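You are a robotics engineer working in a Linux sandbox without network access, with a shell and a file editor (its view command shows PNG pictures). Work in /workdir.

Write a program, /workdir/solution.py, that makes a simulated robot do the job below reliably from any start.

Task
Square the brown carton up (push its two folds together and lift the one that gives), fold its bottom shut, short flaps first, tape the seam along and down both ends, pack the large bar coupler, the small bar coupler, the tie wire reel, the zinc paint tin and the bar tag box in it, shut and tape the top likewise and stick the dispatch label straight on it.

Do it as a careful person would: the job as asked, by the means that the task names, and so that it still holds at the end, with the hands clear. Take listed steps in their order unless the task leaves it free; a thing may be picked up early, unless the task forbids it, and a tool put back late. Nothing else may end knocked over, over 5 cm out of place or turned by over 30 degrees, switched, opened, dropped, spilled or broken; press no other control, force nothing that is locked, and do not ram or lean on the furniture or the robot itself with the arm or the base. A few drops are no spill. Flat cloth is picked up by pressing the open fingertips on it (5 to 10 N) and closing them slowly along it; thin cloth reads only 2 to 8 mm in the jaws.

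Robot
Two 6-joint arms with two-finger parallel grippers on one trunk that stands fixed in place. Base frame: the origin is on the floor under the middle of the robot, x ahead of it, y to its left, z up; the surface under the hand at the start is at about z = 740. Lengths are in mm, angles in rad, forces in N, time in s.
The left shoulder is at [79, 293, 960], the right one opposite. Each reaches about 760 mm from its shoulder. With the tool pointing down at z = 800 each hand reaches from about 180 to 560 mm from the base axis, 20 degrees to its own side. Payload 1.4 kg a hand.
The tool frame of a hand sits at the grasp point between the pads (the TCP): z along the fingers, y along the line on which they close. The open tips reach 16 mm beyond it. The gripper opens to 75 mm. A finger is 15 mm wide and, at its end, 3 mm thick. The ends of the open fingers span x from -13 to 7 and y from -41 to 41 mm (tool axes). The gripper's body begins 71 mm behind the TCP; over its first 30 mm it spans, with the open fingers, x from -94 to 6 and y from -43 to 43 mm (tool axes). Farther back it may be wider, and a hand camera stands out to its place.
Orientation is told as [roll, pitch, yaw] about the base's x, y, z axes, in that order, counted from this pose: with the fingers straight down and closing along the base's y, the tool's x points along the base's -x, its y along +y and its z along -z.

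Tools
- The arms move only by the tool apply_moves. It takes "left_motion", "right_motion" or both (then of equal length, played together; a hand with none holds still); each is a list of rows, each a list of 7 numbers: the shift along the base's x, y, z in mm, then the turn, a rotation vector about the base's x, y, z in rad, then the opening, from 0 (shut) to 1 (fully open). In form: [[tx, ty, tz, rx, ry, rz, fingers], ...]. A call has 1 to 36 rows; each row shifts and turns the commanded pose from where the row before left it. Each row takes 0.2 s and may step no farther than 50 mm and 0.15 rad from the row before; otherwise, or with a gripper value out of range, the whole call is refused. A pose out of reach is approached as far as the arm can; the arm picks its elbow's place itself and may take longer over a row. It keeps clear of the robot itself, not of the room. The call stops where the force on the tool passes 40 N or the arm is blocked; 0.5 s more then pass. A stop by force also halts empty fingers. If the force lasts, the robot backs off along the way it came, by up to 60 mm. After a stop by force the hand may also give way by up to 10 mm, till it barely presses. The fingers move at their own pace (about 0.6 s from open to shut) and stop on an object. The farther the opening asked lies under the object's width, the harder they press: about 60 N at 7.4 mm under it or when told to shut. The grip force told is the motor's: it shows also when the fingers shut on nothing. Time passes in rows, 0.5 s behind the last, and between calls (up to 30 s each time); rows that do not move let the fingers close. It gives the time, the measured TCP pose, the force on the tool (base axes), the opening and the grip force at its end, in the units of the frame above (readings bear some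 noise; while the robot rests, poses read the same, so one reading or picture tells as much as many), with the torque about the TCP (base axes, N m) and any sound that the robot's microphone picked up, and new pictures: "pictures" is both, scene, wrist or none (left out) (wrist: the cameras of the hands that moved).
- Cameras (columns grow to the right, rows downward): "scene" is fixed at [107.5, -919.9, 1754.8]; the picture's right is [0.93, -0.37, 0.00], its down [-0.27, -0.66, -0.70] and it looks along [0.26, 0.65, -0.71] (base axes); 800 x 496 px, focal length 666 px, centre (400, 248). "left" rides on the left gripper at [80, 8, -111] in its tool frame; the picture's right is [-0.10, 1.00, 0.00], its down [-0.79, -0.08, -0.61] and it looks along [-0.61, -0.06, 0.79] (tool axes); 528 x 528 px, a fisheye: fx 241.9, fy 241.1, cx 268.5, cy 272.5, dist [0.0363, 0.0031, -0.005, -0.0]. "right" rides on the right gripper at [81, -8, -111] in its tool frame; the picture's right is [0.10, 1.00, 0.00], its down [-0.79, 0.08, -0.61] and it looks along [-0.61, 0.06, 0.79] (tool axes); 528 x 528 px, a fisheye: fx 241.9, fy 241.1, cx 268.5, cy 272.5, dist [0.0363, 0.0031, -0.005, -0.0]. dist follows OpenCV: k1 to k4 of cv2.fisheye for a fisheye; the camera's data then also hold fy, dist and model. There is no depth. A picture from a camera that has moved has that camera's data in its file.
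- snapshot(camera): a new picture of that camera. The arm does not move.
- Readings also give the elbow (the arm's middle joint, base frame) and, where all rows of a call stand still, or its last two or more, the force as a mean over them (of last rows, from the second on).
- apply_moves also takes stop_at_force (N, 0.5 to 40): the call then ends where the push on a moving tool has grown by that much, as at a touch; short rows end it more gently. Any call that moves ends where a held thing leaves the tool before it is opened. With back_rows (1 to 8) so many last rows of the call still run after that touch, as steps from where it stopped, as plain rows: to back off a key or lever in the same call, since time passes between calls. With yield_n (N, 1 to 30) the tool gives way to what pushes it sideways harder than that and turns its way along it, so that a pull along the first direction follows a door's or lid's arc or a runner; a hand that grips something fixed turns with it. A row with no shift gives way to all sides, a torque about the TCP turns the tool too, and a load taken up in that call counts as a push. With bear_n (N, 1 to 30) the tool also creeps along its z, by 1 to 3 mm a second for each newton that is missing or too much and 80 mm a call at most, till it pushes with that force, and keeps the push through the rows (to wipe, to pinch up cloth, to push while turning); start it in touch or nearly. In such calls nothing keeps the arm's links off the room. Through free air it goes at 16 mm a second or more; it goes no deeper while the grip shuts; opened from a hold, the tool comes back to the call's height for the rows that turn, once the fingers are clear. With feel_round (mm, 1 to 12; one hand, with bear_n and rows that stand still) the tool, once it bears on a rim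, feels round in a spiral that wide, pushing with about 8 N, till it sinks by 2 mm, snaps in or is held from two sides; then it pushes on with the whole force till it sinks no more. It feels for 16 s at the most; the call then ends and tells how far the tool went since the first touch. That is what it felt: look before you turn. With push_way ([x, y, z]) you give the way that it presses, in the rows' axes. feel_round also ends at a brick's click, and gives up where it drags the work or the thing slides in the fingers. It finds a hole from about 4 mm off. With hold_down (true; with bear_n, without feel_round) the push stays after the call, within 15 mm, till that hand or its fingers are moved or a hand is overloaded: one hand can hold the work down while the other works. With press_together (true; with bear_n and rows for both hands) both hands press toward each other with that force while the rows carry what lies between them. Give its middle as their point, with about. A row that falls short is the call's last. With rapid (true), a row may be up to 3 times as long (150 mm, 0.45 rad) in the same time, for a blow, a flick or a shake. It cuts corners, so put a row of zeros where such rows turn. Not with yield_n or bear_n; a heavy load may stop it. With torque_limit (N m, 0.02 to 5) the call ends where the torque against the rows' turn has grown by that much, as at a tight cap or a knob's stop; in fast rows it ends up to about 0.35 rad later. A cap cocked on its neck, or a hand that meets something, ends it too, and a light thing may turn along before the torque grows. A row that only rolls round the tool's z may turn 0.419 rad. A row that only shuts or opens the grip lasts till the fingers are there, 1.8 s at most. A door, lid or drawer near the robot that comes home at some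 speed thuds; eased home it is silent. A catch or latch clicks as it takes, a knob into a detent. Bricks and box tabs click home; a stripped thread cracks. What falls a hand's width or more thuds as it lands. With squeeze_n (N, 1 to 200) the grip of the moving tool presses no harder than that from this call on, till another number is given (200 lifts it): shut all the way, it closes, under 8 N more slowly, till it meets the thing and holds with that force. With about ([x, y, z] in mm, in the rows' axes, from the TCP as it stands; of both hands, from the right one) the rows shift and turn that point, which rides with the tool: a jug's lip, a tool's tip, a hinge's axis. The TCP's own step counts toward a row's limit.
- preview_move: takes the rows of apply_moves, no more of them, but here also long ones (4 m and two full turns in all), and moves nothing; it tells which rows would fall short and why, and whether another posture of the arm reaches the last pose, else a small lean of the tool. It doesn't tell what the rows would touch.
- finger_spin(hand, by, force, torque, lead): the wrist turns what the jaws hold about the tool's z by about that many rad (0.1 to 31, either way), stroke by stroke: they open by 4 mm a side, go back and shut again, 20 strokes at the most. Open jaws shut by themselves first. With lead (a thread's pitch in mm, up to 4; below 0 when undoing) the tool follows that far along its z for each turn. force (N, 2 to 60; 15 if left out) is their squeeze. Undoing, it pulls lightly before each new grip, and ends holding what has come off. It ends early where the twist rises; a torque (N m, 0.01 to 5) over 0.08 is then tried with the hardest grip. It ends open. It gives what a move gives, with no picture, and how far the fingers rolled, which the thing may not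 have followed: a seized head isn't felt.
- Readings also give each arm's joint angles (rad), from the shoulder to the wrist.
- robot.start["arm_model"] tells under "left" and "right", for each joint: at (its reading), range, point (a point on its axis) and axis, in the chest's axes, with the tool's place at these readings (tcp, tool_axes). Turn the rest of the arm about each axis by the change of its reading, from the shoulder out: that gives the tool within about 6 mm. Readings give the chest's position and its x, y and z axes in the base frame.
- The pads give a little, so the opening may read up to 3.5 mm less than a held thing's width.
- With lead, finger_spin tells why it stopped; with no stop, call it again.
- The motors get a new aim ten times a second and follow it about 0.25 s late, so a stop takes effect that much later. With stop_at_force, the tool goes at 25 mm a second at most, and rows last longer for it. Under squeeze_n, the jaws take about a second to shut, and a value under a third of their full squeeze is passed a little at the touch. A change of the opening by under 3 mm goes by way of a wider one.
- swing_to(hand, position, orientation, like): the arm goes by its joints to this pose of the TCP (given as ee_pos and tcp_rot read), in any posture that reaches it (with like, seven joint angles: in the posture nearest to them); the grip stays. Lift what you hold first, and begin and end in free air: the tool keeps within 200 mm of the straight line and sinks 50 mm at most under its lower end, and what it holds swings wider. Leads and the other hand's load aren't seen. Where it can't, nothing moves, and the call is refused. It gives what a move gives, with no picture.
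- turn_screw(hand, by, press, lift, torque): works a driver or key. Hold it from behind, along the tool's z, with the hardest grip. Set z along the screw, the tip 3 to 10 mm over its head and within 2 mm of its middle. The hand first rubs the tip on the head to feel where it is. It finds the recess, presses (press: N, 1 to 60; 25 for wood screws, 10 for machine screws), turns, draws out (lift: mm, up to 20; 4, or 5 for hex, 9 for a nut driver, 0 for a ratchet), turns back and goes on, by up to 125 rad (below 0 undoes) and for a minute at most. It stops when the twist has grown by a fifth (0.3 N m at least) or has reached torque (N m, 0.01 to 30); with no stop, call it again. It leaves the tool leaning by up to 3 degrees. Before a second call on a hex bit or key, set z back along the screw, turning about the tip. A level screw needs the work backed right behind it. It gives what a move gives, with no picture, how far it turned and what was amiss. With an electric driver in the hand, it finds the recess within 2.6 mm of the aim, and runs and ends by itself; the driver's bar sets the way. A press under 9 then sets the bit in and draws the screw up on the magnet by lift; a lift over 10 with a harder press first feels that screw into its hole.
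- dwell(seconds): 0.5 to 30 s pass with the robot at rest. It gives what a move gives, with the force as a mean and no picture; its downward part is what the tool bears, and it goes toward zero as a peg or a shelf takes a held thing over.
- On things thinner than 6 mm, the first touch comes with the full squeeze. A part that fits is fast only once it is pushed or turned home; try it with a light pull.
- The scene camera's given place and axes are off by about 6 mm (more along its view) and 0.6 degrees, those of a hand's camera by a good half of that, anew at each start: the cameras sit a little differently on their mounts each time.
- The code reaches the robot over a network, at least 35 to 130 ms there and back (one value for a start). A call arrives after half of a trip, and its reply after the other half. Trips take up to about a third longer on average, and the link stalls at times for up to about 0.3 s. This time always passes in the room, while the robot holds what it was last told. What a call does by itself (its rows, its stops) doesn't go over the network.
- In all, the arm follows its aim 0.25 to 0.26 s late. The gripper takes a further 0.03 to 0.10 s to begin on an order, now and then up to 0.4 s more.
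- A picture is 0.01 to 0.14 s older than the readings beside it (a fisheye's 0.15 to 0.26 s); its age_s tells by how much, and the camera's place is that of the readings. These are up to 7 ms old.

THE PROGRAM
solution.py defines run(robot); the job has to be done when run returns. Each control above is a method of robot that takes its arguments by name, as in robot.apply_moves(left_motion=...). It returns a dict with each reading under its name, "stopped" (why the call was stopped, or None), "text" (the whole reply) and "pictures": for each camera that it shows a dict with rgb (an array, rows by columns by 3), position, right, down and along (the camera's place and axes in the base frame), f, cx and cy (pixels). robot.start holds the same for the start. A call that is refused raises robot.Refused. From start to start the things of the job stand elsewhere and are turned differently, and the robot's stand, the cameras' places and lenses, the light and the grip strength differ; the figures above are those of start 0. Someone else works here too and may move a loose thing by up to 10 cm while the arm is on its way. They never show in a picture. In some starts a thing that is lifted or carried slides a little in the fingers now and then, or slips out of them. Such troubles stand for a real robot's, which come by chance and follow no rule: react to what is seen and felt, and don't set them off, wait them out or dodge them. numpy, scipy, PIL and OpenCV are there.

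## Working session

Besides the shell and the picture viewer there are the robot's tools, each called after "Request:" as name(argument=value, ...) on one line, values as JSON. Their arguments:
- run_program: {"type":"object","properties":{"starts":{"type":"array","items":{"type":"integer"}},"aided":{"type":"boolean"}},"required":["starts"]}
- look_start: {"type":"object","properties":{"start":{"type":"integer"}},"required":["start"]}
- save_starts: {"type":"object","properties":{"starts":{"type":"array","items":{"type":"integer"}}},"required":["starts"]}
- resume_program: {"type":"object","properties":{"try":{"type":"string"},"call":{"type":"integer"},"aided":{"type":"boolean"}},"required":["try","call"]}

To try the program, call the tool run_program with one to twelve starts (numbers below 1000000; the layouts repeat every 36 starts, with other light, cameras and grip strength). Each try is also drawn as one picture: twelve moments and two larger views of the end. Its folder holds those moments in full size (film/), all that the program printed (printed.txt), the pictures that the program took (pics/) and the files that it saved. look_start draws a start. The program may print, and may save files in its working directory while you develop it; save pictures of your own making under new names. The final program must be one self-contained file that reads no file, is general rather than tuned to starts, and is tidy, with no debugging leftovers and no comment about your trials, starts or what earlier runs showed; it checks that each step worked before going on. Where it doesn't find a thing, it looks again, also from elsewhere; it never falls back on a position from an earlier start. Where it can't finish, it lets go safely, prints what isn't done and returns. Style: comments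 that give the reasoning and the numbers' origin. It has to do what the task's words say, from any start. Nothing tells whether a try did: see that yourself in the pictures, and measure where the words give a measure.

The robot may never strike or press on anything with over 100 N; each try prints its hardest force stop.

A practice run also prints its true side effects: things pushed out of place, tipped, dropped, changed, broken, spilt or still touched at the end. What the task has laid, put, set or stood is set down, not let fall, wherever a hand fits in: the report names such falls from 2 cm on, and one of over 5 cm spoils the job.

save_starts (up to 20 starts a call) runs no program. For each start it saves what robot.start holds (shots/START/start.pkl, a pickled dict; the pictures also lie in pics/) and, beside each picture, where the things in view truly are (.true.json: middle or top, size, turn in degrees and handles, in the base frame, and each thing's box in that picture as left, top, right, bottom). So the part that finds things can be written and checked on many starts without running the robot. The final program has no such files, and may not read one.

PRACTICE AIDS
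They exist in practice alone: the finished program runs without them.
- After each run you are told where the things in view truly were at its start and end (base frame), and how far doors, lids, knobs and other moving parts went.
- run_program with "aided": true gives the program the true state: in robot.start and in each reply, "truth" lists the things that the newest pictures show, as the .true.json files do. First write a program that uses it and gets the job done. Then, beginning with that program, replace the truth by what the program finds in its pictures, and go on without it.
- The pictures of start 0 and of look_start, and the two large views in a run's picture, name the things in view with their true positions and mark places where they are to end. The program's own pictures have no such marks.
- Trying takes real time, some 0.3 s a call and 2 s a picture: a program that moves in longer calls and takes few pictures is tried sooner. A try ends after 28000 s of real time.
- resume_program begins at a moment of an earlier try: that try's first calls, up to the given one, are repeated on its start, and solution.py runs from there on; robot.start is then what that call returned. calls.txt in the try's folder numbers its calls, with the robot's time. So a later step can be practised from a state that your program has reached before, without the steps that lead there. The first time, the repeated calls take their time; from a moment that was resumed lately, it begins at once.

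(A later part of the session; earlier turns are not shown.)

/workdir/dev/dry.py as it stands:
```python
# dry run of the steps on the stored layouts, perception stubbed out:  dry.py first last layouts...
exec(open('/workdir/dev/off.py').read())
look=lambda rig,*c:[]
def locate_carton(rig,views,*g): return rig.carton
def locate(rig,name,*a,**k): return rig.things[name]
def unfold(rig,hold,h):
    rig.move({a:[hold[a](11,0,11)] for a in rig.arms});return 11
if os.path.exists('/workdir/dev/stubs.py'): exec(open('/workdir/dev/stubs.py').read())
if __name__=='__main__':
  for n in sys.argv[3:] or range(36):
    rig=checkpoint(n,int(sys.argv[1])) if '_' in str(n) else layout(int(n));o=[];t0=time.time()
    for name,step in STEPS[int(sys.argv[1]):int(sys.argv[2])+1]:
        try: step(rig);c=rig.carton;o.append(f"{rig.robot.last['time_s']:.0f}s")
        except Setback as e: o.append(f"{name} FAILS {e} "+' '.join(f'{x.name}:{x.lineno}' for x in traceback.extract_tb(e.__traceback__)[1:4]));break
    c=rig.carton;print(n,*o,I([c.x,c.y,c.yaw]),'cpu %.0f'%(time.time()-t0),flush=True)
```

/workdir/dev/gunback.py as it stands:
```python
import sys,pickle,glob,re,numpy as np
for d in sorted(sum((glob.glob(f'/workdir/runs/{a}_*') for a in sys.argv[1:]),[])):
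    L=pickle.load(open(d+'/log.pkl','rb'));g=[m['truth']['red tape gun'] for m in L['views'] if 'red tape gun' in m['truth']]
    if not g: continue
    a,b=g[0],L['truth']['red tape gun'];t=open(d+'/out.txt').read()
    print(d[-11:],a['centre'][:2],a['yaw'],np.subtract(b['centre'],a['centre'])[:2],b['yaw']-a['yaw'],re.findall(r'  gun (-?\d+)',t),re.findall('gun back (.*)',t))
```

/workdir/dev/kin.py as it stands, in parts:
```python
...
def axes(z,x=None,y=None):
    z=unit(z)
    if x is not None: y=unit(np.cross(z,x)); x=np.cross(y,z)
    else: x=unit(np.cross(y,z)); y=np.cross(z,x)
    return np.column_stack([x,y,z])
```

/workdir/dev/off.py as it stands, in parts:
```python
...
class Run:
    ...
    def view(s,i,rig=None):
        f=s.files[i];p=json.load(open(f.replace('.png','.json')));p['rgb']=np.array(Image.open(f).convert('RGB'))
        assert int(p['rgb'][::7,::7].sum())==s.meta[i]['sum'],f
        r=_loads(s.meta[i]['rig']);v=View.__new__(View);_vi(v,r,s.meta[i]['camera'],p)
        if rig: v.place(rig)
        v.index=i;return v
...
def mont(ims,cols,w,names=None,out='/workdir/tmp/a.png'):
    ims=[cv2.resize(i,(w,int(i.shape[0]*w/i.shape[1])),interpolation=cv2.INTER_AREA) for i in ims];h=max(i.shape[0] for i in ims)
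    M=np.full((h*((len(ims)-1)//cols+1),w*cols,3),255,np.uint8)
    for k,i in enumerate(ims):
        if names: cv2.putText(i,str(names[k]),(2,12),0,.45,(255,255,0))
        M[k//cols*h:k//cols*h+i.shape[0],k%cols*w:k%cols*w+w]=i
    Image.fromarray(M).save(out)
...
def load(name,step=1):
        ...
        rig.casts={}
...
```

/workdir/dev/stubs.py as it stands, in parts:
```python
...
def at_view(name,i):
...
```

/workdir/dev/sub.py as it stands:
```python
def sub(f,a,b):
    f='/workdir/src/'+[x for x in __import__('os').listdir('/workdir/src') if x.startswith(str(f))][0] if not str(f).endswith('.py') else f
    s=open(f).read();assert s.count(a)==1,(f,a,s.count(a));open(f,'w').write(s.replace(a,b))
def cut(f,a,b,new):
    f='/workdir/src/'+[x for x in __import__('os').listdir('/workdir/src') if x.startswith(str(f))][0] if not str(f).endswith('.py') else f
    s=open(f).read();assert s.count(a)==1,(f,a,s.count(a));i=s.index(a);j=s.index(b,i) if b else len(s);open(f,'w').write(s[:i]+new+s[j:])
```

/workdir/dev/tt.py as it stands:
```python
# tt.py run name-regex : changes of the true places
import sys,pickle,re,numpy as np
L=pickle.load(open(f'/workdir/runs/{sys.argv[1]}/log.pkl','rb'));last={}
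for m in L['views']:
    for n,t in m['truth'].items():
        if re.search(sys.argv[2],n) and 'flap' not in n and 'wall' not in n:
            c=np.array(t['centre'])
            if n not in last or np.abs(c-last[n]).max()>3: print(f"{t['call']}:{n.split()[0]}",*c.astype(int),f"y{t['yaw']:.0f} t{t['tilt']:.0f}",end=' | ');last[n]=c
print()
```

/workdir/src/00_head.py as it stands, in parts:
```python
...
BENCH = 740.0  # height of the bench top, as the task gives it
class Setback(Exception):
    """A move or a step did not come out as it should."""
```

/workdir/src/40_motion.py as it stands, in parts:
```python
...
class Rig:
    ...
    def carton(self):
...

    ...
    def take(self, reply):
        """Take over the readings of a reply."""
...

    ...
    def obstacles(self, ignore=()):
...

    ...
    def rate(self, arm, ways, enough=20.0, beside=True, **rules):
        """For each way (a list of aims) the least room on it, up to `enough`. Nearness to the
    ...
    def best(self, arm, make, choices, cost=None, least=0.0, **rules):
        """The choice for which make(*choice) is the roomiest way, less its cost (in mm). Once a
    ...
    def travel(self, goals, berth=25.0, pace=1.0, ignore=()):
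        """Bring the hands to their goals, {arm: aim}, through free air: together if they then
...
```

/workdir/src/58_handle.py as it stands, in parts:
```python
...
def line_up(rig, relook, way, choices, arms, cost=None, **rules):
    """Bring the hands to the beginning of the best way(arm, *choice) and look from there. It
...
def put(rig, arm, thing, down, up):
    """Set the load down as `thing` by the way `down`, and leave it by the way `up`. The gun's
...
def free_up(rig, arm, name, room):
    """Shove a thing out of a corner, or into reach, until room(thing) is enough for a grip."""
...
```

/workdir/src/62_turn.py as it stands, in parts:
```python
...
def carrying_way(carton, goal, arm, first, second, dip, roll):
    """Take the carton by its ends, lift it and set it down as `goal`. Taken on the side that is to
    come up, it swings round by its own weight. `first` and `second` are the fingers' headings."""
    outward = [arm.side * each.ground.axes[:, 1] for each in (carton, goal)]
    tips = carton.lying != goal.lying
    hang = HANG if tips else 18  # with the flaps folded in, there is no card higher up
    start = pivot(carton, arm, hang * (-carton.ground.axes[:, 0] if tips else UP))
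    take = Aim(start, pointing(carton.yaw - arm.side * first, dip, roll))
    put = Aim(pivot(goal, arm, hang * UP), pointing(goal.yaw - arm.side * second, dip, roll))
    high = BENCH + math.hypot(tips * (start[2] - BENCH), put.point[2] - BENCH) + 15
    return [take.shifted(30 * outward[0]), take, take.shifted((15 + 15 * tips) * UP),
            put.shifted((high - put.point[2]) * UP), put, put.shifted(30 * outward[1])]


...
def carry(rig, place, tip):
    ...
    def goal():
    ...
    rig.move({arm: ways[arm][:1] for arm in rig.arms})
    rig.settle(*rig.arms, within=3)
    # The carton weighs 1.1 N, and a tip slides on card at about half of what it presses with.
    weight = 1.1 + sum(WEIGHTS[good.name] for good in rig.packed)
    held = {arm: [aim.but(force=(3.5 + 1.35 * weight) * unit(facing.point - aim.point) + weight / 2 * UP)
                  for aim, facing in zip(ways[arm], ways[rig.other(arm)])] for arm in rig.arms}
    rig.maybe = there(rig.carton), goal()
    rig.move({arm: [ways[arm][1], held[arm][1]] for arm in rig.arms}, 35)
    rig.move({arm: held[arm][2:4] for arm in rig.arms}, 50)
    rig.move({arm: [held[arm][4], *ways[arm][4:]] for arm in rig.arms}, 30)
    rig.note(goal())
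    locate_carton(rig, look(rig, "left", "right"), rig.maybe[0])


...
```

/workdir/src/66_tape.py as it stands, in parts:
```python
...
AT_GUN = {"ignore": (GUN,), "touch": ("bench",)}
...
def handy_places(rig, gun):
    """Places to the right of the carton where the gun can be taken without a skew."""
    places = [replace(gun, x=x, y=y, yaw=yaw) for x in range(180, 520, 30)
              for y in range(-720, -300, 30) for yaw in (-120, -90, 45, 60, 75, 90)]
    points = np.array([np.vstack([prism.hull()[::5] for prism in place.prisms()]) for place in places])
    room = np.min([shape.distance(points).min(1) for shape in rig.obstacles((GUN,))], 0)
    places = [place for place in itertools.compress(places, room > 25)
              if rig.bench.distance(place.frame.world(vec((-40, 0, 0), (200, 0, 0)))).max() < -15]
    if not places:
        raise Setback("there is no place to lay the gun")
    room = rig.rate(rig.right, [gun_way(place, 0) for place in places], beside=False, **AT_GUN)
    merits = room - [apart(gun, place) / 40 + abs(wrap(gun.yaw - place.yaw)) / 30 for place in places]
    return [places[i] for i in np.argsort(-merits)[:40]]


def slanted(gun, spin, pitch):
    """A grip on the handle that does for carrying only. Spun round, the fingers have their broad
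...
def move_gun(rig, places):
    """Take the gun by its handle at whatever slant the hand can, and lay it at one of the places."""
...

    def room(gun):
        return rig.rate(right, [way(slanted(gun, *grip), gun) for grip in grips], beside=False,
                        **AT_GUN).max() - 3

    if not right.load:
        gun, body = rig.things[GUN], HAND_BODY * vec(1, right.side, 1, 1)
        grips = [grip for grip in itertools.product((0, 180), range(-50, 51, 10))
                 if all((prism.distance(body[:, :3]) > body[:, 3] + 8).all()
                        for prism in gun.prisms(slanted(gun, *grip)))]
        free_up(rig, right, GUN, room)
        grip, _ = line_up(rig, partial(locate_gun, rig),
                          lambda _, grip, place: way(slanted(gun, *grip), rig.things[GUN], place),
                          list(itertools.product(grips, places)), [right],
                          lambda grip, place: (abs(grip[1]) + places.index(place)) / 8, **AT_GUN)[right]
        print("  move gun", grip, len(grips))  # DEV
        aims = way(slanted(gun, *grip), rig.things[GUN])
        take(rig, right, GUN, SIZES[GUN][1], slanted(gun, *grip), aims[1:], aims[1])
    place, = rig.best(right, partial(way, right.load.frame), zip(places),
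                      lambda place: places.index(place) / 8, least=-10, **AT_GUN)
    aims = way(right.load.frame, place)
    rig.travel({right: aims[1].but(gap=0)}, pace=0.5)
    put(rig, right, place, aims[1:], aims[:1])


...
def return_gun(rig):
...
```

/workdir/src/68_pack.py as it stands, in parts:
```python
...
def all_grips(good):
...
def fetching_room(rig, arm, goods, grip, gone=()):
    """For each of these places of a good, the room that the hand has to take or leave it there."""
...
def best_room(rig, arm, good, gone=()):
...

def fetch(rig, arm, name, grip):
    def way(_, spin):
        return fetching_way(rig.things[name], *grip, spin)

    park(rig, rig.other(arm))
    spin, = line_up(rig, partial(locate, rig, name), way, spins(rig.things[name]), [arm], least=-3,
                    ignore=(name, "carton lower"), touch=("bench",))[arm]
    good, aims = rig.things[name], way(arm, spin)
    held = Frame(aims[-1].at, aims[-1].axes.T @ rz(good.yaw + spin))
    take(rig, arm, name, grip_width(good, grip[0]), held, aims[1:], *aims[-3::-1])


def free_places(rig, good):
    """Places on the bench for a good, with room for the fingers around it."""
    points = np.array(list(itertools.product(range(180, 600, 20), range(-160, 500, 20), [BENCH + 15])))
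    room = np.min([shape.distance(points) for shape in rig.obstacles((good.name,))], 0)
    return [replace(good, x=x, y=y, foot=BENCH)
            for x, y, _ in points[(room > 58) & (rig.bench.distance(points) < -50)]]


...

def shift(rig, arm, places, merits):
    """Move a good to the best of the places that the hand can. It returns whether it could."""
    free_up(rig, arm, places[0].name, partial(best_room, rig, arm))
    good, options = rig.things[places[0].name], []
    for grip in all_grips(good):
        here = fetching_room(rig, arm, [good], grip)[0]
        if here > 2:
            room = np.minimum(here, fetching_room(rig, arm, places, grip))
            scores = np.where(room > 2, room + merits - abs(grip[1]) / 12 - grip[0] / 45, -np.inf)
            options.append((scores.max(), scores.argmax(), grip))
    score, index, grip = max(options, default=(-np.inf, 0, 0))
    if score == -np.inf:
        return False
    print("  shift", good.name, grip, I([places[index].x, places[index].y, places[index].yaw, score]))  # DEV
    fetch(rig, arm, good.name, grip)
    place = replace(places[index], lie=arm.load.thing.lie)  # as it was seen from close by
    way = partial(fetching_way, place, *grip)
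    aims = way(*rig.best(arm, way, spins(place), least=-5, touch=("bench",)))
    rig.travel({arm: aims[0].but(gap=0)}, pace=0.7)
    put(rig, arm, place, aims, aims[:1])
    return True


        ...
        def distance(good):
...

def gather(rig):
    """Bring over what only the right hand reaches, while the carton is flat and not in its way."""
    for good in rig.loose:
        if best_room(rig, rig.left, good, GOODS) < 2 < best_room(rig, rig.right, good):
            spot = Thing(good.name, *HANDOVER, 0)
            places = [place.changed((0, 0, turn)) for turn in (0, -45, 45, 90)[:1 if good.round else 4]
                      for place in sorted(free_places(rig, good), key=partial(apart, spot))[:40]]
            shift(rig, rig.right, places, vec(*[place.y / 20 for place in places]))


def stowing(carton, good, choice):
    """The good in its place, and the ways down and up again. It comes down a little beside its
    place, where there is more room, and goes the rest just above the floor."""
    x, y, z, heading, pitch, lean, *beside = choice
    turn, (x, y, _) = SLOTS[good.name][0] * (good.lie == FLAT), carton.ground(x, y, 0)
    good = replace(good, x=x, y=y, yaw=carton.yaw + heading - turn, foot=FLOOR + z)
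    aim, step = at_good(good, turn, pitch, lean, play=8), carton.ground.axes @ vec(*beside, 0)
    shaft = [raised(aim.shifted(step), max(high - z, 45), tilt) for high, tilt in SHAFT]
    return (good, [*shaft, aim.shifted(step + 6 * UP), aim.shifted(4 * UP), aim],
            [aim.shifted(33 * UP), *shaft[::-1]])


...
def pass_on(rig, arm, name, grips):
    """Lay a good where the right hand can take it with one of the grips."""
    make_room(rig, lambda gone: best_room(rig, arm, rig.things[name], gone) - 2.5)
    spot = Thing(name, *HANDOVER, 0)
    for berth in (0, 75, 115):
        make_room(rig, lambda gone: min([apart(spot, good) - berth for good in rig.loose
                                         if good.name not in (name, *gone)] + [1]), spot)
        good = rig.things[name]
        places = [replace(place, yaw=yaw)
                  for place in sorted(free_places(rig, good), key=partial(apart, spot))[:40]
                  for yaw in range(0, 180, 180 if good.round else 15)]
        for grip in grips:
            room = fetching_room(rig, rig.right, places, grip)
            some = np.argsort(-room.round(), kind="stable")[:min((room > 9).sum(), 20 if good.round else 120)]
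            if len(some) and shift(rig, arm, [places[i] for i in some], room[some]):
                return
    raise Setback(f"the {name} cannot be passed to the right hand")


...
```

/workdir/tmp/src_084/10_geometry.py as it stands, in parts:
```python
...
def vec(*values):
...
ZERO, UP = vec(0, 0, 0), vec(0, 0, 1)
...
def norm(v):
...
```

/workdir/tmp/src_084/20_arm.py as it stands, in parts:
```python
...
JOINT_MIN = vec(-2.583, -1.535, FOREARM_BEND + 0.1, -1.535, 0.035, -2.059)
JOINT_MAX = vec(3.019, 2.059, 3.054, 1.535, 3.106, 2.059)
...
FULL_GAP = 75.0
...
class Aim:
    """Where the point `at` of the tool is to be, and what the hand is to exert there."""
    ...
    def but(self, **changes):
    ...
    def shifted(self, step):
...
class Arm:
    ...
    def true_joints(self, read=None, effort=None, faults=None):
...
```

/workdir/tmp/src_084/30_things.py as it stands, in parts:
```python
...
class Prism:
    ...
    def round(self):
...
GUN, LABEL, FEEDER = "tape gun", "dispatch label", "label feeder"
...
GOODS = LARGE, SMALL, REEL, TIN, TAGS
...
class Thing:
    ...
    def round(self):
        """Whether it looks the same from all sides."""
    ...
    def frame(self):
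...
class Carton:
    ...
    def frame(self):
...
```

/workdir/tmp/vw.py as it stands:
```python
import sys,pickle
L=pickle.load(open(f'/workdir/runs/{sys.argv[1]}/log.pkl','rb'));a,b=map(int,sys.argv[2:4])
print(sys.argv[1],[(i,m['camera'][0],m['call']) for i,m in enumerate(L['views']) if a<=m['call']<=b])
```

View /workdir/tmp/a.png

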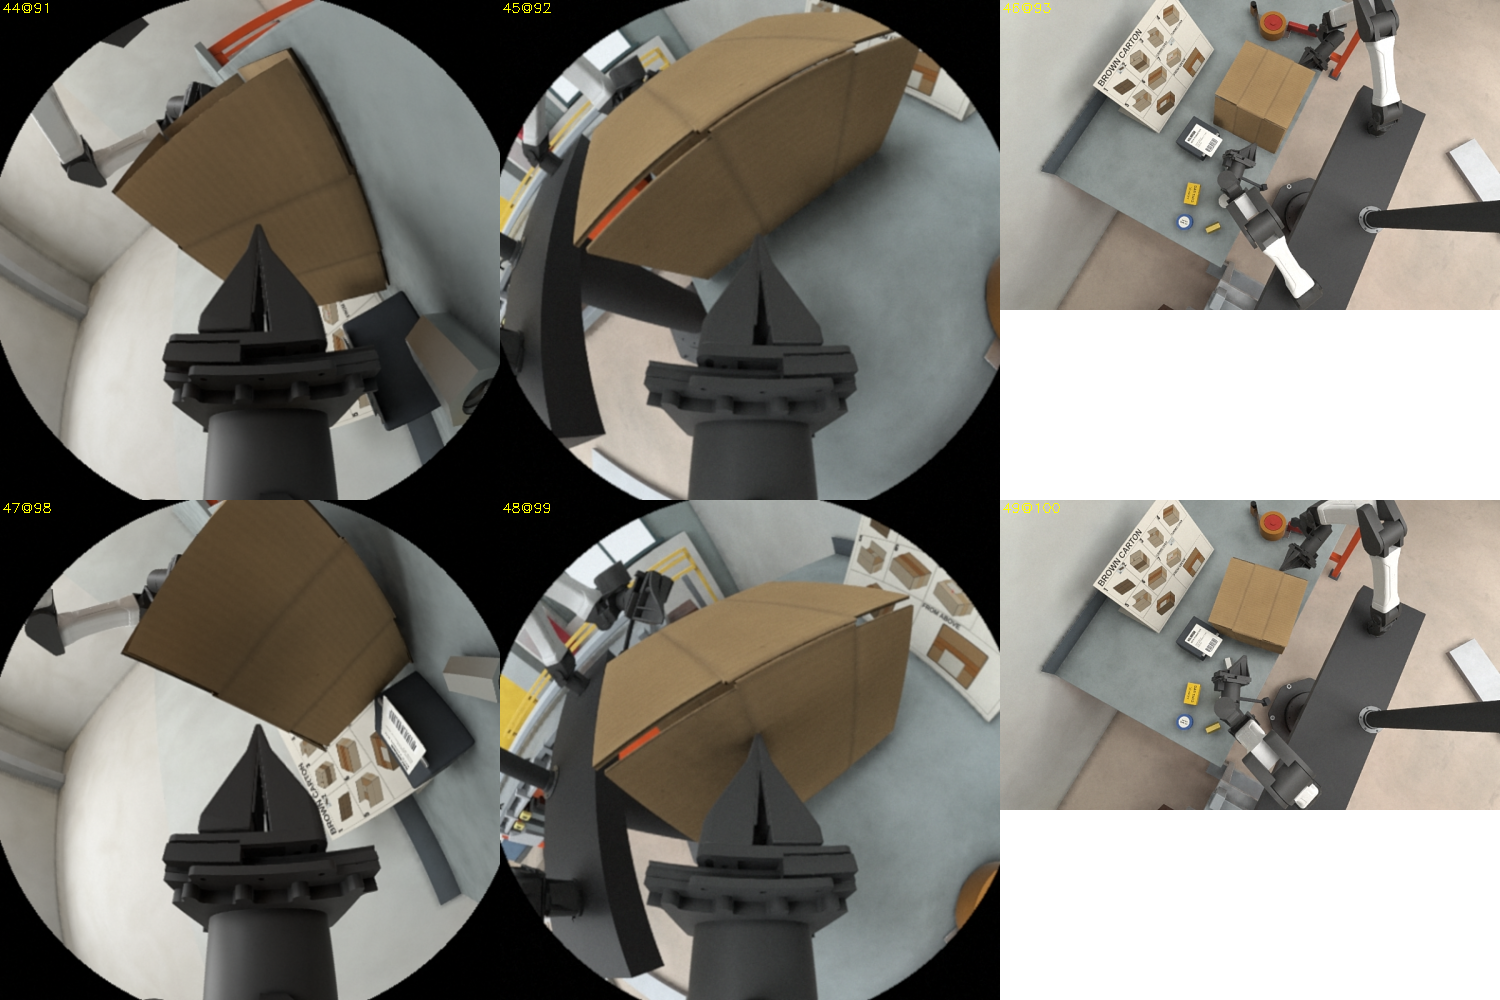

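```bash
cd /workdir; cat > tmp/e.py <<'E'
exec(open('/workdir/dev/sub.py').read())
sub('62','''    come up, it swings round by its own weight. `first` and `second` are the fingers' headings."""''',
'''    come up, it swings round by its own weight, and only then goes to the left, where the feeder
    stands. `first` and `second` are the fingers' headings."""''')
sub('62','''    return [take.shifted(30 * outward[0]), take, take.shifted((15 + 15 * tips) * UP),
            put.shifted((high - put.point[2]) * UP), put, put.shifted(30 * outward[1])]''',
'''    over = put.shifted((high - put.point[2]) * UP)
    return [take.shifted(30 * outward[0]), take, take.shifted((15 + 15 * tips) * UP),
            over.shifted(vec(0, min(carton.y - goal.y, 0), 0)), over, put, put.shifted(30 * outward[1])]''')
sub('62',"held[arm][2:4]","held[arm][2:5]")
sub('62',"[held[arm][4], *ways[arm][4:]]","[held[arm][5], *ways[arm][5:]]")
sub('68','def fetch(rig, arm, name, grip):','def fetch(rig, arm, name, grip, least=-3):')
sub('68','[arm], least=-3,','[arm], least=least,')
cut('68','def free_places(','def shift(','''def free_places(rig, good, margin=50):
    """Places for a good, so far from the bench's edge and with room for the fingers around it."""
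    points = np.array(list(itertools.product(range(180, 600, 20), range(-160, 500, 20), [BENCH + 15])))
    room = np.min([shape.distance(points) for shape in rig.obstacles((good.name,))], 0)
    return [replace(good, x=x, y=y, foot=BENCH)
            for x, y, _ in points[(room > 58) & (rig.bench.distance(points) < -margin)]]


def leave(rig, arm):
    """Set the held good down on the bench, as near to the left hand as there is room."""
    held = arm.load.frame

    def way(place):
        aim = Aim(place.frame.origin, place.frame.axes @ held.axes.T, min(arm.gap + 20, FULL_GAP),
                  at=held.origin)
        return [aim.shifted(80 * UP), aim.shifted(35 * UP), aim]

    places = [(replace(place, yaw=yaw),) for place in free_places(rig, arm.load.thing)[::3]
              for yaw in range(0, 360, 30)]
    place, = rig.best(arm, way, places,
                      lambda place: norm((place.frame.origin - rig.left.aim.point)[:2]) / 20,
                      touch=("bench",))
    rig.travel({arm: way(place)[0].but(gap=0)}, pace=0.7)
    put(rig, arm, place, way(place), way(place)[:1])


''')
cut('68','def gather(','def stowing(','''def gather(rig):
    """Bring over what only the right hand reaches, while the carton is flat and not in its way.
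    As there is no later chance, the soft arm may brush what lies beside it."""
    for good in rig.loose:
        room, grip = max((fetching_room(rig, rig.right, [good], grip)[0], grip) for grip in all_grips(good))
        if best_room(rig, rig.left, good, GOODS) < -20 and room > -8:
            fetch(rig, rig.right, good.name, grip, -10)
            leave(rig, rig.right)


''')
sub('68','for berth in (0, 75, 115):','for berth, margin in ((0, 50), (0, 35), (75, 35), (115, 25)):')
sub('68','sorted(free_places(rig, good), key=partial(apart, spot))[:40]\n','sorted(free_places(rig, good, margin), key=partial(apart, spot))[:40]\n')
sub('66','''        free_up(rig, right, GUN, room)
        grip, _ = line_up(rig, partial(locate_gun, rig),
                          lambda _, grip, place: way(slanted(gun, *grip), rig.things[GUN], place),
                          list(itertools.product(grips, places)), [right],
''','''        free_up(rig, right, GUN, room)
        choices = list(itertools.product(grips, places))
        if len(places) == 1 and rig.rate(right, [whole_way(right, *choice) for choice in choices],
                                         **AT_GUN).max() < 3:  # no grip serves both ends
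            move_gun(rig, handy_places(rig, places[0]))
        grip, _ = line_up(rig, partial(locate_gun, rig), whole_way, choices, [right],
''')
sub('66','''    def room(gun):
        return rig.rate(right, [way(slanted''','''    def whole_way(_, grip, place):
        return way(slanted(gun, *grip), rig.things[GUN], place)

    def room(gun):
        return rig.rate(right, [way(slanted''')
sub('66','''    if not places:
        raise Setback("there is no place to lay the gun")''','''    if len(places) < 2:
        raise Setback("there is no place to lay the gun")''')
E
python3 tmp/e.py; cat > tmp/t1.py <<'E'
exec(open('/workdir/dev/dry.py').read().split("if __name__")[0])
rig=at_view('089_start16',192);rig.fallen=[];print(rig.things[GUN]);return_gun(rig)
E
(python3 tmp/t1.py; python3 dev/dry.py 1 14 089_start28) 2>&1 | grep -E "gun|^[0-9]|shift|slide|shove|Error" > tmp/d0.txt & python3 dev/dry.py 2 14 089_start29 2>&1 | grep -E "^[0-9]|shift|slide|shove|Error|place"; wait; cat tmp/d0.txt
```

```text
  place 10 0,440,-137,6
  place 10 0,440,-137,6
  place 10 11,445,-145,6
  shift large bar coupler (0, -36) 380,80,75,22
  shift small bar coupler (0, -12) 380,80,150,38
  shift tie wire reel (0, 0) 380,60,0,40
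  shift zinc paint tin (0, 0) 380,80,0,40
  shift bar tag box (0, -12) 380,80,165,37
089_start29 15s 51s 190s 218s 266s 313s 359s 404s 450s 485s 632s 667s 714s 445,-145,6 cpu 43
Thing(name='tape gun', x=np.float64(554.4563248268257), y=np.float64(-558.2329309698505), yaw=np.float64(89.79269980988697), foot=740.0, lie=0)
  move gun (180, -10) 13
  grasp tape gun 20.0 of 20
  move gun (180, 30) 13
  grasp tape gun 20.0 of 20
  gun back 0,0
  move gun (180, 30) 13
  grasp tape gun 20.0 of 20
  gun 0
  grasp tape gun 20.0 of 20
  move gun (180, 30) 13
  grasp tape gun 20.0 of 20
  gun back 0,0
  shove large bar coupler -40,69 (-30, 55, -45) 20,20
  shift large bar coupler (0, -24) 400,80,90,38
  shift small bar coupler (0, -36) 400,60,150,23
  shift tie wire reel (0, 0) 400,80,0,40
  shift zinc paint tin (0, -36) 400,80,0,37
  shift bar tag box (0, -36) 400,60,0,21
  move gun (180, 30) 13
  grasp tape gun 20.0 of 20
  gun 0
  grasp tape gun 20.0 of 20
  move gun (180, 30) 13
  grasp tape gun 20.0 of 20
  gun back 0,0
089_start28 50s 65s 104s 241s 269s 327s 372s 418s 465s 511s 547s 684s 722s 768s 460,-137,6 cpu 44
```

```bash
cd /workdir; dev/v 089_start32 "SETBACK 181" 6 4; dev/v 089_start32 "SETBACK 483" 3 0;  dev/v 088_start14 "SETBACK" 3 0; python3 tmp/vw.py 089_start32 170 192; sed -n 176,186p runs/089_start32/calls.txt; grep -B1 -A1 "SETBACK 181" runs/089_start32/out.txt | cut -c1-400; dev/v 089_start30 "SETBACK 522" 4 6; sed -n 128,160p src/70_label.py
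```

```text
roller 1,-110,70
roller 2,-74,66
roller 1,137,39
roller 0,172,18
SETBACK 181 stopped in row 34 (right hand): the arm was blocked [tape:2689, return_gun:2613, lay_gun:2604, travel:944, follow:967, 
181  l at 390,292,1237 F 0,0,1 gap 0.0
181  r at 659,-266,1153 F -0,-0,-4 gap 21.8
truth 444,-131,-1,90 bbf=90 fbf=90 lbf=90 rbf=90 btf=1 ftf=1? ltf=0? rtf=-0?
match 0.77 0.90 266 439,-134,-1,88,90,90
match 0.76 0.76 283 439,-133,-1,89,20,64
match 0.77 0.90 266 439,-134,-1,88,90,90
SETBACK 483 stopped in row 35 (right hand): the arm was blocked [tape:2689, return_gun:2613, lay_gun:2604, travel:944, follow:967, 
483  l at 391,293,1242 F -1,-0,0 gap 0.0
483  r at 701,-560,1024 F -1,0,-3 gap 21.8
truth 467,-133,6,90 bbf=90? fbf=90? lbf=90? rbf=90? btf=90? ftf=90? ltf=90? rtf=90
SETBACK 151 stopped in row 25 (right hand): the arm was blocked [tape:2680, return_gun:2604, lay_gun:2595, travel:944, follow:967, 
151  l at 392,291,1240 F -0,-0,-1 gap 0.0
151  r at 650,18,1054 F 0,1,-4 gap 21.7
truth 443,-136,4,90 bbf=90 fbf=90 lbf=90 rbf=90 btf=1 ftf=1? ltf=0? rtf=-0?
089_start32 [(76, 'l', 182), (77, 'r', 183), (78, 's', 184), (79, 'l', 189), (80, 'r', 190), (81, 's', 191)]
176 330.8 s apply_moves
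177 336.2 s apply_moves
178 338.4 s apply_moves
179 341.6 s apply_moves
180 344.6 s apply_moves
181 354.1 s apply_moves
182 354.2 s snapshot
183 354.3 s snapshot
184 354.4 s snapshot
185 355.2 s apply_moves
186 357.3 s apply_moves
tape the bottom: stopped in row 34 (right hand): the arm was blocked; the commanded pose is now the measured one
SETBACK 181 stopped in row 34 (right hand): the arm was blocked; the commanded pose is now the measured one ['tape:2689', 'return_gun:2613', 'lay_gun:2604', 'travel:944', 'follow:967', '_play2:3256', 'play:765', 'send:791', 'heed:807']
 181  l at 390,292,1237 lag 0,0,0 0,0,0 F 0,0,1 gap 0.0
label [ 1.8  4.3  0.5 -0.7 -0. ] 0.75 15 419,-168,937 6 {centre: [417.0, -166.0, 932.0], yaw: -174.0, tilt: 45, foot_top_z: [894.0, 970.0]}
truth 457,-140,5,90 bbf=90? fbf=90? lbf=90 rbf=90? btf=90 ftf=90 ltf=90 rtf=90
{name: dispatch label, centre: [414.0, -146.0, 858.0], size: [76.0, 114.0, 0.0], yaw: -175.0, tilt: 6, foot_top_z: [845.0, 871.0], call: 513}
truth 457,-140,5,90 bbf=90? fbf=90? lbf=90 rbf=90? btf=90 ftf=90 ltf=90 rtf=90
{name: dispatch label, centre: [414.0, -143.0, 846.0], size: [76.0, 114.0, 0.0], yaw: -175.0, tilt: 0, foot_top_z: [844.0, 847.0], call: 519}
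== 14 press the label down call 519 t 963.2 pics 156 cpu 128 wall 1575
SETBACK 522 stopped in row 15 (right hand): the force on the tool passed its limit at 40 N (the readings are from after the stop) [press_label:3108, 
522  l at 391,290,1240 F -0,-0,0 gap 0.0
522  r at 410,-94,848 F -1,0,1 gap 0.0
truth 457,-140,5,90 bbf=90 fbf=90? lbf=90? rbf=90? btf=90 ftf=90 ltf=90 rtf=90
match 0.72 0.97 203 456,-137,6,90,90,90
    pose = dab_pose(rig, place)
    rig.travel({right: dab(place, 150, 0, *pose)[0].shifted(25 * UP)})
    rig.move({left: aims[:2]})
    rig.settle(left)
    rig.move({left: aims[2:-3]}, 35)
    peek("right", "scene")  # DEV
    print("   ", TRUTH.get(LABEL))  # DEV
    first, second = dab(place, 95, 0, *pose), dab(place, 60, 0, *pose)
    rig.move({right: first + first[::-1] + second}, 60)
    rig.grip(left, aims[-1].gap)
    left.load, rig.label = None, place
    rig.move({left: aims[-3:]}, 35)
    rig.move({right: second[::-1]})
    peek("left", "scene")  # DEV
    print("   ", TRUTH.get(LABEL))  # DEV


def press_label(rig):
    right, place = rig.right, rig.label
    pose = dab_pose(rig, place)
    dabs = [dab(place, along, across, *pose)
            for across in (0, -27, 27) for along in (30, 10, 57, 84, 104)]
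    park(rig, rig.left)
    rig.travel({right: dabs[0][0]})
    rig.move({right: [aim for each in dabs for aim in each + each[::-1]]})
    rig.move({right: [right.aim.shifted(40 * UP)]})
    seen = fit_label(look_afresh(rig, place(40, 0, 0), UP, right), place)
    if seen is None or norm(turn_between(place.axes, seen.axes)) > math.radians(5):
        raise Setback("the label does not lie straight")
```

```bash
cd /workdir; cat > tmp/t9.py <<'E'
exec(open('/workdir/dev/off.py').read())
for n,c in(('089_start32',182),('089_start32',484),('088_start14',152),('089_start30',523)):
    r=Run(n);i=next(i for i,m in enumerate(r.meta) if m['call']>=c);rig=r.rig(i);a=rig.right
    print(n,i,a.read.round(2),a.true_joints()[0].round(2))
print(JOINT_MIN,JOINT_MAX)
E
python3 tmp/t9.py; grep -n "def dab" -A14 src/70_label.py | head -40; sed -n 150,242p src/20_arm.py
```

```text
089_start32 76 [0.1 0.4 1.1 0.4 1.8 0.6] [0.1 0.4 1.1 0.4 1.8 0.6]
089_start32 166 [-0.3  0.8  1.1 -0.2  2.  -0.2] [-0.3  0.8  1.1 -0.2  2.  -0.3]
088_start14 66 [ 0.5  0.6  1.3 -0.1  1.9  1.1] [ 0.5  0.6  1.3 -0.   1.9  1.1]
089_start30 156 [0.5 0.4 1.8 0.6 1.6 0. ] [ 0.5  0.4  1.8  0.6  1.6 -0. ]
[-2.6 -1.5  0.3 -1.5  0.  -2.1] [3.  2.1 3.1 1.5 3.1 2.1]
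74:def dab(frame, along, across, heading, dip, roll):
75-    """The shut fingertips press a spot of the label on."""
76-    aim = Aim(frame(along - PINCH, across, 1), pointing(heading, dip, roll))
77-    return [aim.shifted(14 * UP), aim, aim.but(force=-7 * UP)]
78-
79-
80:def dab_pose(rig, place):
81-    return rig.best(rig.right, lambda *pose: dab(place, 95, 0, *pose) + dab(place, 10, 0, *pose),
82-                    itertools.product(range(30, 91, 15), (50, 60, 70), range(-90, 91, 30)),
83-                    lambda heading, dip, roll: (abs(roll) / 3 - dip) / 5, least=-8,
84-                    touch=("carton",), beside=False)
85-
86-
87-def fetch_label(rig):
88-    left = rig.left
89-
90-    def way(_, *choice):
91-        return drawing_way(rig.things[FEEDER], *choice)
92-
93-    skew, dip = line_up(rig, partial(locate, rig, FEEDER), way, DRAWING_CHOICES, [left],
94-                        lambda skew, dip: abs(skew) / 3 + dip / 4, touch=(FEEDER,))[left]
        local = about(0, -lean) @ about(1, -pitch) @ local
        roll = np.arctan2(local[:, 1, 0], local[:, 0, 0])
        out = norm(knuckle[:, :2]) - 20 - WRIST * np.sin(pitch)
        up = knuckle[:, 2] - WRIST * np.cos(pitch)
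        stretch = (out ** 2 + up ** 2 - UPPER_ARM ** 2 - FOREARM ** 2) / (2 * UPPER_ARM * FOREARM)
        bend = np.arccos(np.clip(stretch, -1, 1))
        lift = np.arctan2(out, up) - np.arctan2(FOREARM * np.sin(bend),
                                                UPPER_ARM + FOREARM * np.cos(bend))
        elbow = bend + FOREARM_BEND
        q = np.stack([-self.side * azimuth, lift, elbow, pitch - lift - elbow,
                      math.pi / 2 - self.side * lean, -self.side * roll], 1)
        return q, np.minimum(q - JOINT_MIN, JOINT_MAX - q).min(1) - np.maximum(stretch - 1, 0)

    def footing(self, faults=None):
        """The frame in which the ideal arm stands: shifted and tilted about its foot."""
        faults = self.faults if faults is None else faults
        foot, tilt = vec(60, 300 * self.side, 960), rotation(faults[9:12])
        return Frame(foot + faults[6:9] - tilt @ foot, tilt)

    def solve(self, aims):
        footing = self.footing()
        axes = np.array([aim.axes for aim in aims])
        tcp = np.array([aim.point - aim.axes @ aim.at for aim in aims])
        return self.inverse(footing.local(tcp), footing.axes.T @ axes)

    def efforts(self, q, aims):
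        """The joint torques that carry the load and exert what the aims ask for, or can have."""
        posture = Posture(self.side, q)
        effort = posture.torques(*(np.array([getattr(aim, part) for aim in aims])
                                   for part in ("point", "force", "torque")))
        give, off = ((turns[..., None] * posture.hinges).sum(1)
                     for turns in (effort / STIFFNESS, self.commands(q, 0) - q))
        most = MOST_GIVE - (unit(give) * off).sum(1)
        effort *= (most / np.maximum(norm(give), most))[:, None]
        if self.load:
            effort += posture.torques(posture.tcp + posture.axes @ self.load.centre,
                                      self.load.weight * UP)
        return effort

    def strain(self, q, effort):
        return -FLEX_SHARE * (Posture(self.side, q).own_weight() + effort)

    def commands(self, q, effort):
        """Read joint angles to command so that the soft arm gets to `q` and exerts `effort`."""
        return q - self.faults[:6] - self.faults[18] * self.strain(q, effort) + effort / STIFFNESS

    def true_joints(self, read=None, effort=None, faults=None):
        read = self.read[None] if read is None else read
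        effort = self.effort[None] if effort is None else effort
        faults = self.faults if faults is None else faults
        return read + faults[:6] + faults[18] * self.strain(read, effort)

    def tools(self, q, faults=None):
        posture, footing = Posture(self.side, q), self.footing(faults)
        return [footing.child(tcp, axes) for tcp, axes in zip(posture.tcp, posture.axes)]

    @property
    def tool(self):
        """Where the tool is now."""
        return self.tools(self.true_joints())[0]

    def holds(self, *names):
        return self.load is not None and self.load.thing.name in names

    @property
    def lag(self):
        """How far the point that was last aimed with is from its aim."""
        return self.tool(*self.aim.at) - self.aim.point

    def told_balls(self, aims):
        """The arm as the robot checks it against itself: at its commands, and without a load."""
        q = self.solve(aims)[0]
        ideal = Arm(self.name)
        balls = np.concatenate(ideal.balls(self.commands(q, self.efforts(q, aims)), self.gap), 1)
        return balls[:, balls[0, :, 3] > 12]

    def balls(self, q, gaps):
        """Balls (x, y, z, radius) that cover the hand with its load, and the arm's links."""
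        posture, footing = Posture(self.side, q), self.footing()
        parts = [FINGERS[:, :4], HAND_BODY * vec(1, self.side, 1, 1)]
        hand = np.tile(np.vstack(parts + ([self.load.balls] if self.load else [])), (len(q), 1, 1))
        hand[:, :len(FINGERS), 1] += np.reshape(gaps, (-1, 1)) / 2 * FINGERS[:, 4]
        hand[..., :3] = posture.tcp[:, None] + hand[..., :3] @ np.swapaxes(posture.axes, 1, 2)
        links = [(posture.shoulder + s * (posture.elbow - posture.shoulder), 46)
                 for s in (0, 0.2, 0.4, 0.6, 0.8, 1)]
        links += [(posture.forearm_root + s * (posture.wrist - posture.forearm_root), 38)
                  for s in (0, 0.2, 0.4, 0.6, 0.8, 1)]
        links += [(posture.knuckle + posture.wrist_axes @ ball[:3], ball[3]) for ball in WRIST_MOTOR]
        links += [(posture.lead_loop, 46)]
        links = np.stack([np.c_[centre, np.full(len(q), r)] for centre, r in links], 1)
        for group in (hand, links):
            group[..., :3] = footing.world(group[..., :3])
        return hand, links
```

```bash
cd /workdir; sed -i 's/for aim in each + each\[::-1\]\]})/for aim in each + each[::-1]]}, 60)/' src/70_label.py; for r in 089_start31 089_start34; do awk '/== 6/,/== 11/' runs/$r/out.txt | grep -E "stow|SETBACK| 747 |^ *[0-9]+  r" | cut -c1-110; done; python3 tmp/vw.py 089_start31 336 356;python3 tmp/vw.py 089_start34 313 352
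```

```text
  stow large bar coupler 7 -14,-97,0,93,37,-4,5,5
  search large bar coupler 0 747 0.16 472,-231 -> 0.00 462,-234,8 true 458,-234,763
  stow small bar coupler 11 35,24,0,91,-3,-17,-10,-9
  search small bar coupler 0 747 0.63 500,-109 -> 0.91 500,-110,93 true 495,-110,759
  stow tie wire reel 8 49,-43,0,129,23,-11,-8,0
  search tie wire reel 0 747 0.12 523,-165 -> 0.00 520,-177,134 true 511,-169,762
  stow zinc paint tin 7 -19,-47,0,89,19,-5,5,3
SETBACK 343 the zinc paint tin has come down on something ['pack:2950', 'put:1787']
 343  r at 463,-184,792 lag 6,2,23 -1,-2,0 F -3,0,10 gap 50.9
  stow zinc paint tin 6 -19,-49,0,90,17,-5,5,11
  search zinc paint tin 0 747 0.57 454,-188 -> 0.98 454,-188,96 true 448,-187,767
  stow bar tag box 5 -19,15,0,90,-9,-1,2,18
  search bar tag box 0 747 0.72 452,-119 -> 0.97 450,-125,95 true 444,-125,761
  stow large bar coupler 8 -13,-96,0,92,36,-4,5,6
  search large bar coupler 0 747 0.19 467,-238 -> 0.00 454,-236,9 true 450,-236,763
  stow small bar coupler 10 35,24,0,92,-4,-16,-11,-9
  search small bar coupler 0 747 0.61 491,-107 -> 0.91 492,-109,98 true 486,-114,759
  stow tie wire reel 9 50,-43,0,128,20,-10,-10,2
  search tie wire reel 0 747 0.15 516,-170 -> 0.00 511,-175,135 true 507,-176,762
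  stow zinc paint tin 7 -20,-49,0,89,18,-3,4,8
SETBACK 320 the zinc paint tin has come down on something ['pack:2950', 'put:1787']
 320  r at 449,-183,800 lag 2,5,31 -1,-1,1 F -2,4,15 gap 50.5
  stow zinc paint tin 7 -20,-49,0,90,17,-3,5,8
SETBACK 339 the zinc paint tin has come down on something ['pack:2950', 'put:1787']
 339  r at 452,-183,800 lag 4,4,31 -1,-1,1 F -3,5,15 gap 50.5
  stow zinc paint tin 7 -20,-49,0,90,16,-3,6,10
  search zinc paint tin 0 747 0.45 450,-174 -> 0.97 449,-168,97 true 441,-175,767
  stow bar tag box -4 -19,26,0,92,-11,-0,-4,18
  search bar tag box 0 747 0.69 445,-106 -> 0.97 446,-113,99 true 439,-118,761
089_start31 [(108, 'r', 338), (109, 's', 339), (110, 'l', 344), (111, 'r', 345), (112, 's', 346), (113, 'l', 350), (114, 'r', 351), (115, 's', 352), (116, 'r', 354), (117, 's', 355)]
089_start34 [(99, 'r', 316), (100, 's', 317), (101, 'l', 321), (102, 'r', 322), (103, 's', 323), (104, 'l', 327), (105, 'r', 328), (106, 's', 329), (107, 'l', 331), (108, 's', 332), (109, 'r', 335), (110, 's', 336), (111, 'l', 340), (112, 'r', 341), (113, 's', 342), (114, 'l', 346), (115, 'r', 347), (116, 's', 348), (117, 'r', 350), (118, 's', 351)]
```

```bash
cd /workdir; python3 dev/tt.py 089_start34 "large|reel|zinc" | sed -E 's/^.*(2[0-9][0-9]:large)/\1/' | cut -c1-900; python3 dev/tt.py 089_start31 "large|reel|zinc" | cut -c1-1100; cat > tmp/t9.py <<'E'
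exec(open('/workdir/dev/off.py').read())
ims=[]
for n,ids in(('089_start34',(99,101,117)),('089_start31',(108,110+1,116))):
    r=Run(n)
    for i in ids: ims.append(r.view(i+(i==101)).rgb.copy())
mont(ims,3,440)
E
python3 tmp/t9.py
```

```text
224:large 450 -236 763 y-82 t60 | 276:tie 357 78 755 y75 t0 | 284:tie 494 -180 978 y66 t27 | 292:tie 507 -176 762 y62 t0 | 309:zinc 357 77 760 y47 t0 | 316:zinc 451 -186 952 y-3 t21 | 321:zinc 444 -184 768 y-2 t3 | 327:large 455 -235 763 y-82 t60 | 327:tie 515 -176 762 y64 t0 | 327:zinc 474 -184 892 y-2 t13 | 335:zinc 456 -180 951 y-3 t21 | 340:zinc 448 -184 769 y-1 t4 | 346:zinc 478 -183 894 y0 t13 | 350:zinc 454 -182 952 y-3 t20 | 357:zinc 441 -175 767 y3 t8 | 391:zinc 443 -182 767 y-3 t0 | 
1:large 332 313 756 y113 t0 | 1:tie 423 410 755 y-87 t0 | 1:zinc 515 441 760 y19 t0 | 228:large 357 75 756 y164 t0 | 235:large 454 -228 985 y-120 t66 | 243:large 458 -234 763 y-84 t60 | 295:tie 362 78 755 y-87 t0 | 303:tie 502 -170 977 y-99 t27 | 311:tie 511 -169 762 y-101 t0 | 330:zinc 359 78 760 y-56 t0 | 338:zinc 448 -178 983 y-110 t22 | 344:zinc 458 -181 794 y-111 t8 | 350:zinc 470 -179 945 y-111 t18 | 354:zinc 452 -175 981 y-109 t22 | 360:zinc 448 -187 767 y-110 t0 | 427:tie 516 -170 762 y-103 t0 | 
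```

View /workdir/tmp/a.png

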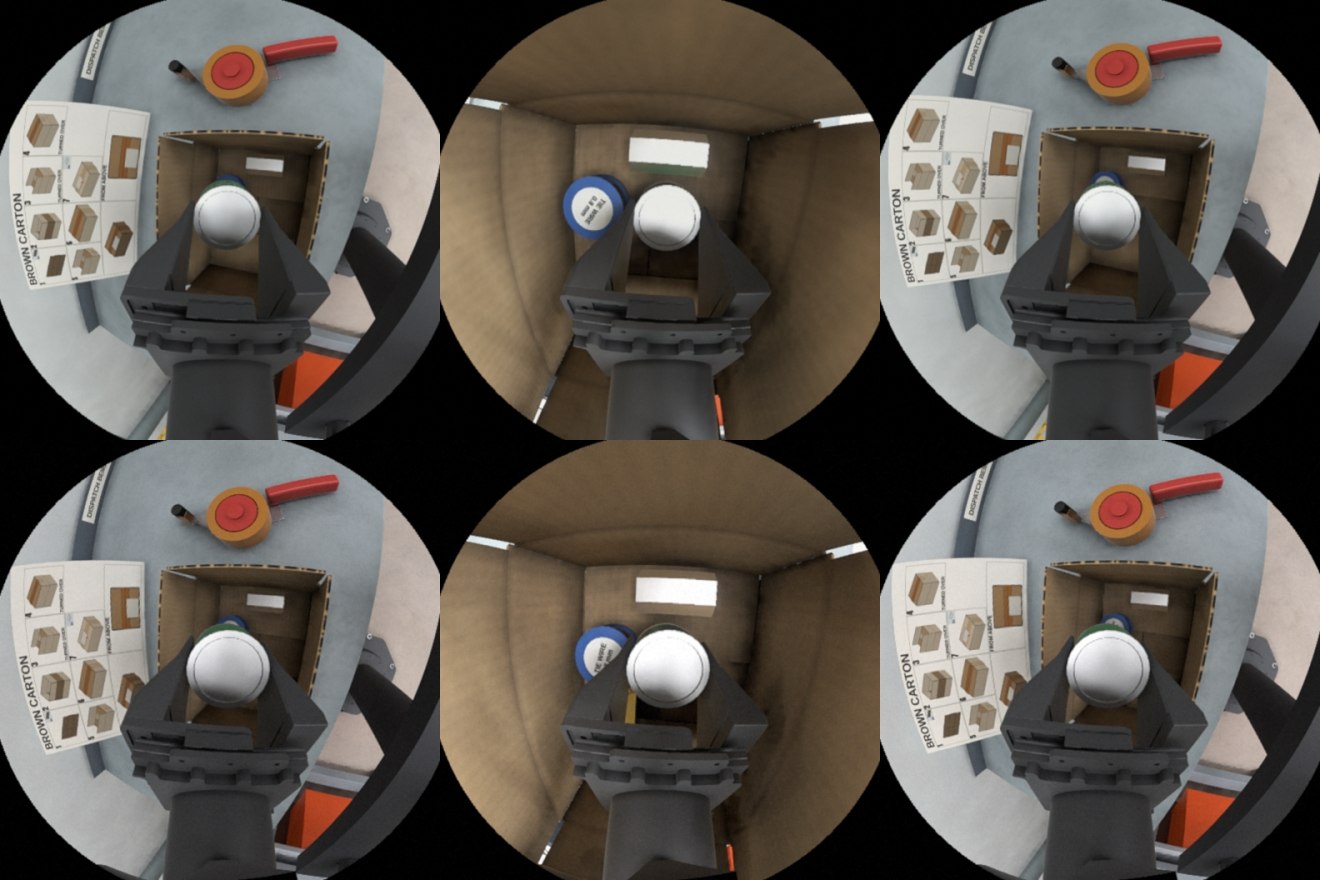

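```bash
cd /workdir; dev/v 089_start27 "SETBACK 385" 14 8 | grep -v "match\|truth" | cut -c1-120; python3 dev/tt.py 089_start27 gun | cut -c1-600; dev/v 089_start2 "SETBACK 256" 14 5 | grep -v "match\|truth"| cut -c1-120; python3 dev/tt.py 089_start2 zinc | cut -c1-300;  dev/v 089_start32 "SETBACK 355" 3 5 | grep -v "match\|truth"| cut -c1-120; python3 dev/tt.py 089_start32 "tag box" | cut -c1-300; python3 dev/gunback.py 089
```

```text
search tape gun 0 740 0.64 475,-446 -> 0.74 470,-445,20 true 550,-402,769
gun 24
grasp tape gun 21.8 of 20
shut (30, 45)
in hand [-2.8 -0.1  0.1] 0.09302325581395349
search tape gun 0 740 0.70 585,-411 -> 0.79 578,-414,32 true 648,-357,769
gun back 121,21
SETBACK 385 the gun is not back in its place [tape:2687, run_gun:2663, check_gun:2591, return_gun:2619]
385  l at 458,-107,938 lag 1,0,0 0,-0,-0 F 0,2,1 gap 75.0
385  r at 537,-395,816 lag -12,-4,-23 -1,3,-1 F 2,-1,0 gap 74.5
search tape gun 0 740 0.57 575,-416 -> 0.76 575,-417,32 true 648,-357,769
move gun (180, 30) 13
grasp tape gun 21.8 of 20
search tape gun 0 740 0.52 515,-441 -> 0.84 510,-447,59 true 546,-366,769
gun 0
grasp tape gun 21.8 of 20
11:red 554 -421 769 y10 t0 | 118:red 441 -409 1003 y90 t90 | 149:red 550 -402 769 y19 t0 | 374:red 509 -363 872 y66 t99 | 384:red 648 -357 769 y31 t0 | 420:red 546 -366 769 y59 t0 | 428:red 484 -389 919 y97 t89 | 462:red 555 -403 769 y22 t0 | 
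search tie wire reel 0 747 0.14 513,-167 -> 0.00 510,-173,134 true 510,-172,762
== 9 pack the zinc paint tin call 250 t 499.9 pics 94 cpu 72 wall 854
shift zinc paint tin (0, 0) 340,80,0,40
search zinc paint tin 0 740 0.52 400,253 -> 0.80 400,252,0 true 373,285,760
grasp zinc paint tin 0.0 of 52
SETBACK 256 the fingers have missed the zinc paint tin [pack:2946, take_up:2930, pass_on:2914, shift:2808, fetch:2766, t
256  l at 402,251,758 lag 2,-1,-2 0,-0,0 F 0,-0,0 gap 0.0
256  r at 391,-289,1242 lag 1,1,2 0,-0,-0 F 0,1,-1 gap 0.0
search bar tag box 0 740 0.86 417,148 -> 0.96 415,147,8 true 418,147,755
search zinc paint tin 0 740 0.54 340,323 -> 0.96 339,324,0 true 339,321,760
search zinc paint tin 1 740 0.35 340,324 -> 0.78 340,324,78 true 339,321,760
search zinc paint tin 0 740 0.53 341,325 -> 0.95 339,324,0 true 339,321,760
search zinc paint tin 1 740 0.35 339,323 -> 0.79 340,323,24 true 339,321,760
shift zinc paint tin (0, 0) 340,60,0,40
search zinc paint tin 0 740 0.51 340,321 -> 0.81 339,321,0 true 339,321,760
grasp zinc paint tin 51.1 of 52
search zinc paint tin 0 740 0.49 337,66 -> 0.93 339,65,0 true 341,63,760
grasp zinc paint tin 51.1 of 52
1:zinc 405 250 760 y73 t0 | 253:zinc 373 285 760 y72 t0 | 257:zinc 339 321 760 y71 t0 | 295:zinc 341 63 760 y116 t0 | 301:zinc 441 -177 981 y77 t22 | 307:zinc 441 -188 767 y76 t0 | 
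== 10 pack the bar tag box call 338 t 644.0 pics 120 cpu 98 wall 1091
shift bar tag box (0, 0) 360,80,0,40
search bar tag box 0 740 0.87 514,326 -> 0.96 514,321,-85 true 520,325,755
grasp bar tag box 43.2 of 45
search bar tag box 0 740 0.76 371,85 -> 0.96 360,85,0 true 365,83,755
SETBACK 355 a finger has come down on the bar tag box [pack:2946, take_up:2931, fetch:2766, take:1775]
355  l at 391,291,1242 lag 1,1,2 -0,-0,0 F -0,-0,-0 gap 0.0
355  r at 358,86,777 lag -1,1,22 0,-0,-0 F -0,-1,10 gap 64.4
1:bar 520 325 755 y-84 t0 | 353:bar 365 83 755 y-180 t0 | 356:bar 405 143 755 y-178 t0 | 390:bar 365 83 755 y-179 t0 | 396:bar 443 -108 974 y-83 t20 | 402:bar 444 -125 761 y-83 t3 | 
089_start16 [554.0, -571.0] 10.0 [-23. 100.] 80.0 ['0', '0'] ['5,-1']
/089_start2 [454.0, -571.0] 10.0 [ 0. -6.] 8.0 ['14', '4'] ['18,9', '18,9']
089_start23 [454.0, -521.0] 10.0 [3. 4.] 9.0 ['16', '6'] ['15,10', '10,9']
089_start27 [554.0, -421.0] 10.0 [ 1. 18.] 12.0 ['32', '24', '0'] ['9,9', '121,21', '11,12']
089_start28 [554.0, -571.0] 10.0 [-3. -2.] -1.0 ['0'] ['1,-0']
089_start29 [554.0, -571.0] 10.0 [ 0. -1.] 0.0 [] []
089_start30 [504.0, -571.0] 10.0 [ 1. -6.] 0.0 ['0', '16'] ['6,0', '3,-0']
089_start31 [504.0, -421.0] 10.0 [ 0. 19.] 14.0 ['34', '20'] ['13,16', '14,15']
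089_start32 [454.0, -471.0] 10.0 [8. 5.] 6.0 ['22', '20'] ['21,4', '12,6']
089_start33 [454.0, -471.0] 10.0 [1. 7.] 6.0 ['22', '14'] ['9,7', '4,6']
089_start34 [504.0, -421.0] 10.0 [ 2. 13.] 13.0 ['30', '16', '0', '0'] ['15,14', '14,14']
089_start35 [504.0, -421.0] 10.0 [ 2. 13.] 10.0 ['28', '20'] ['9,11', '11,11']
```

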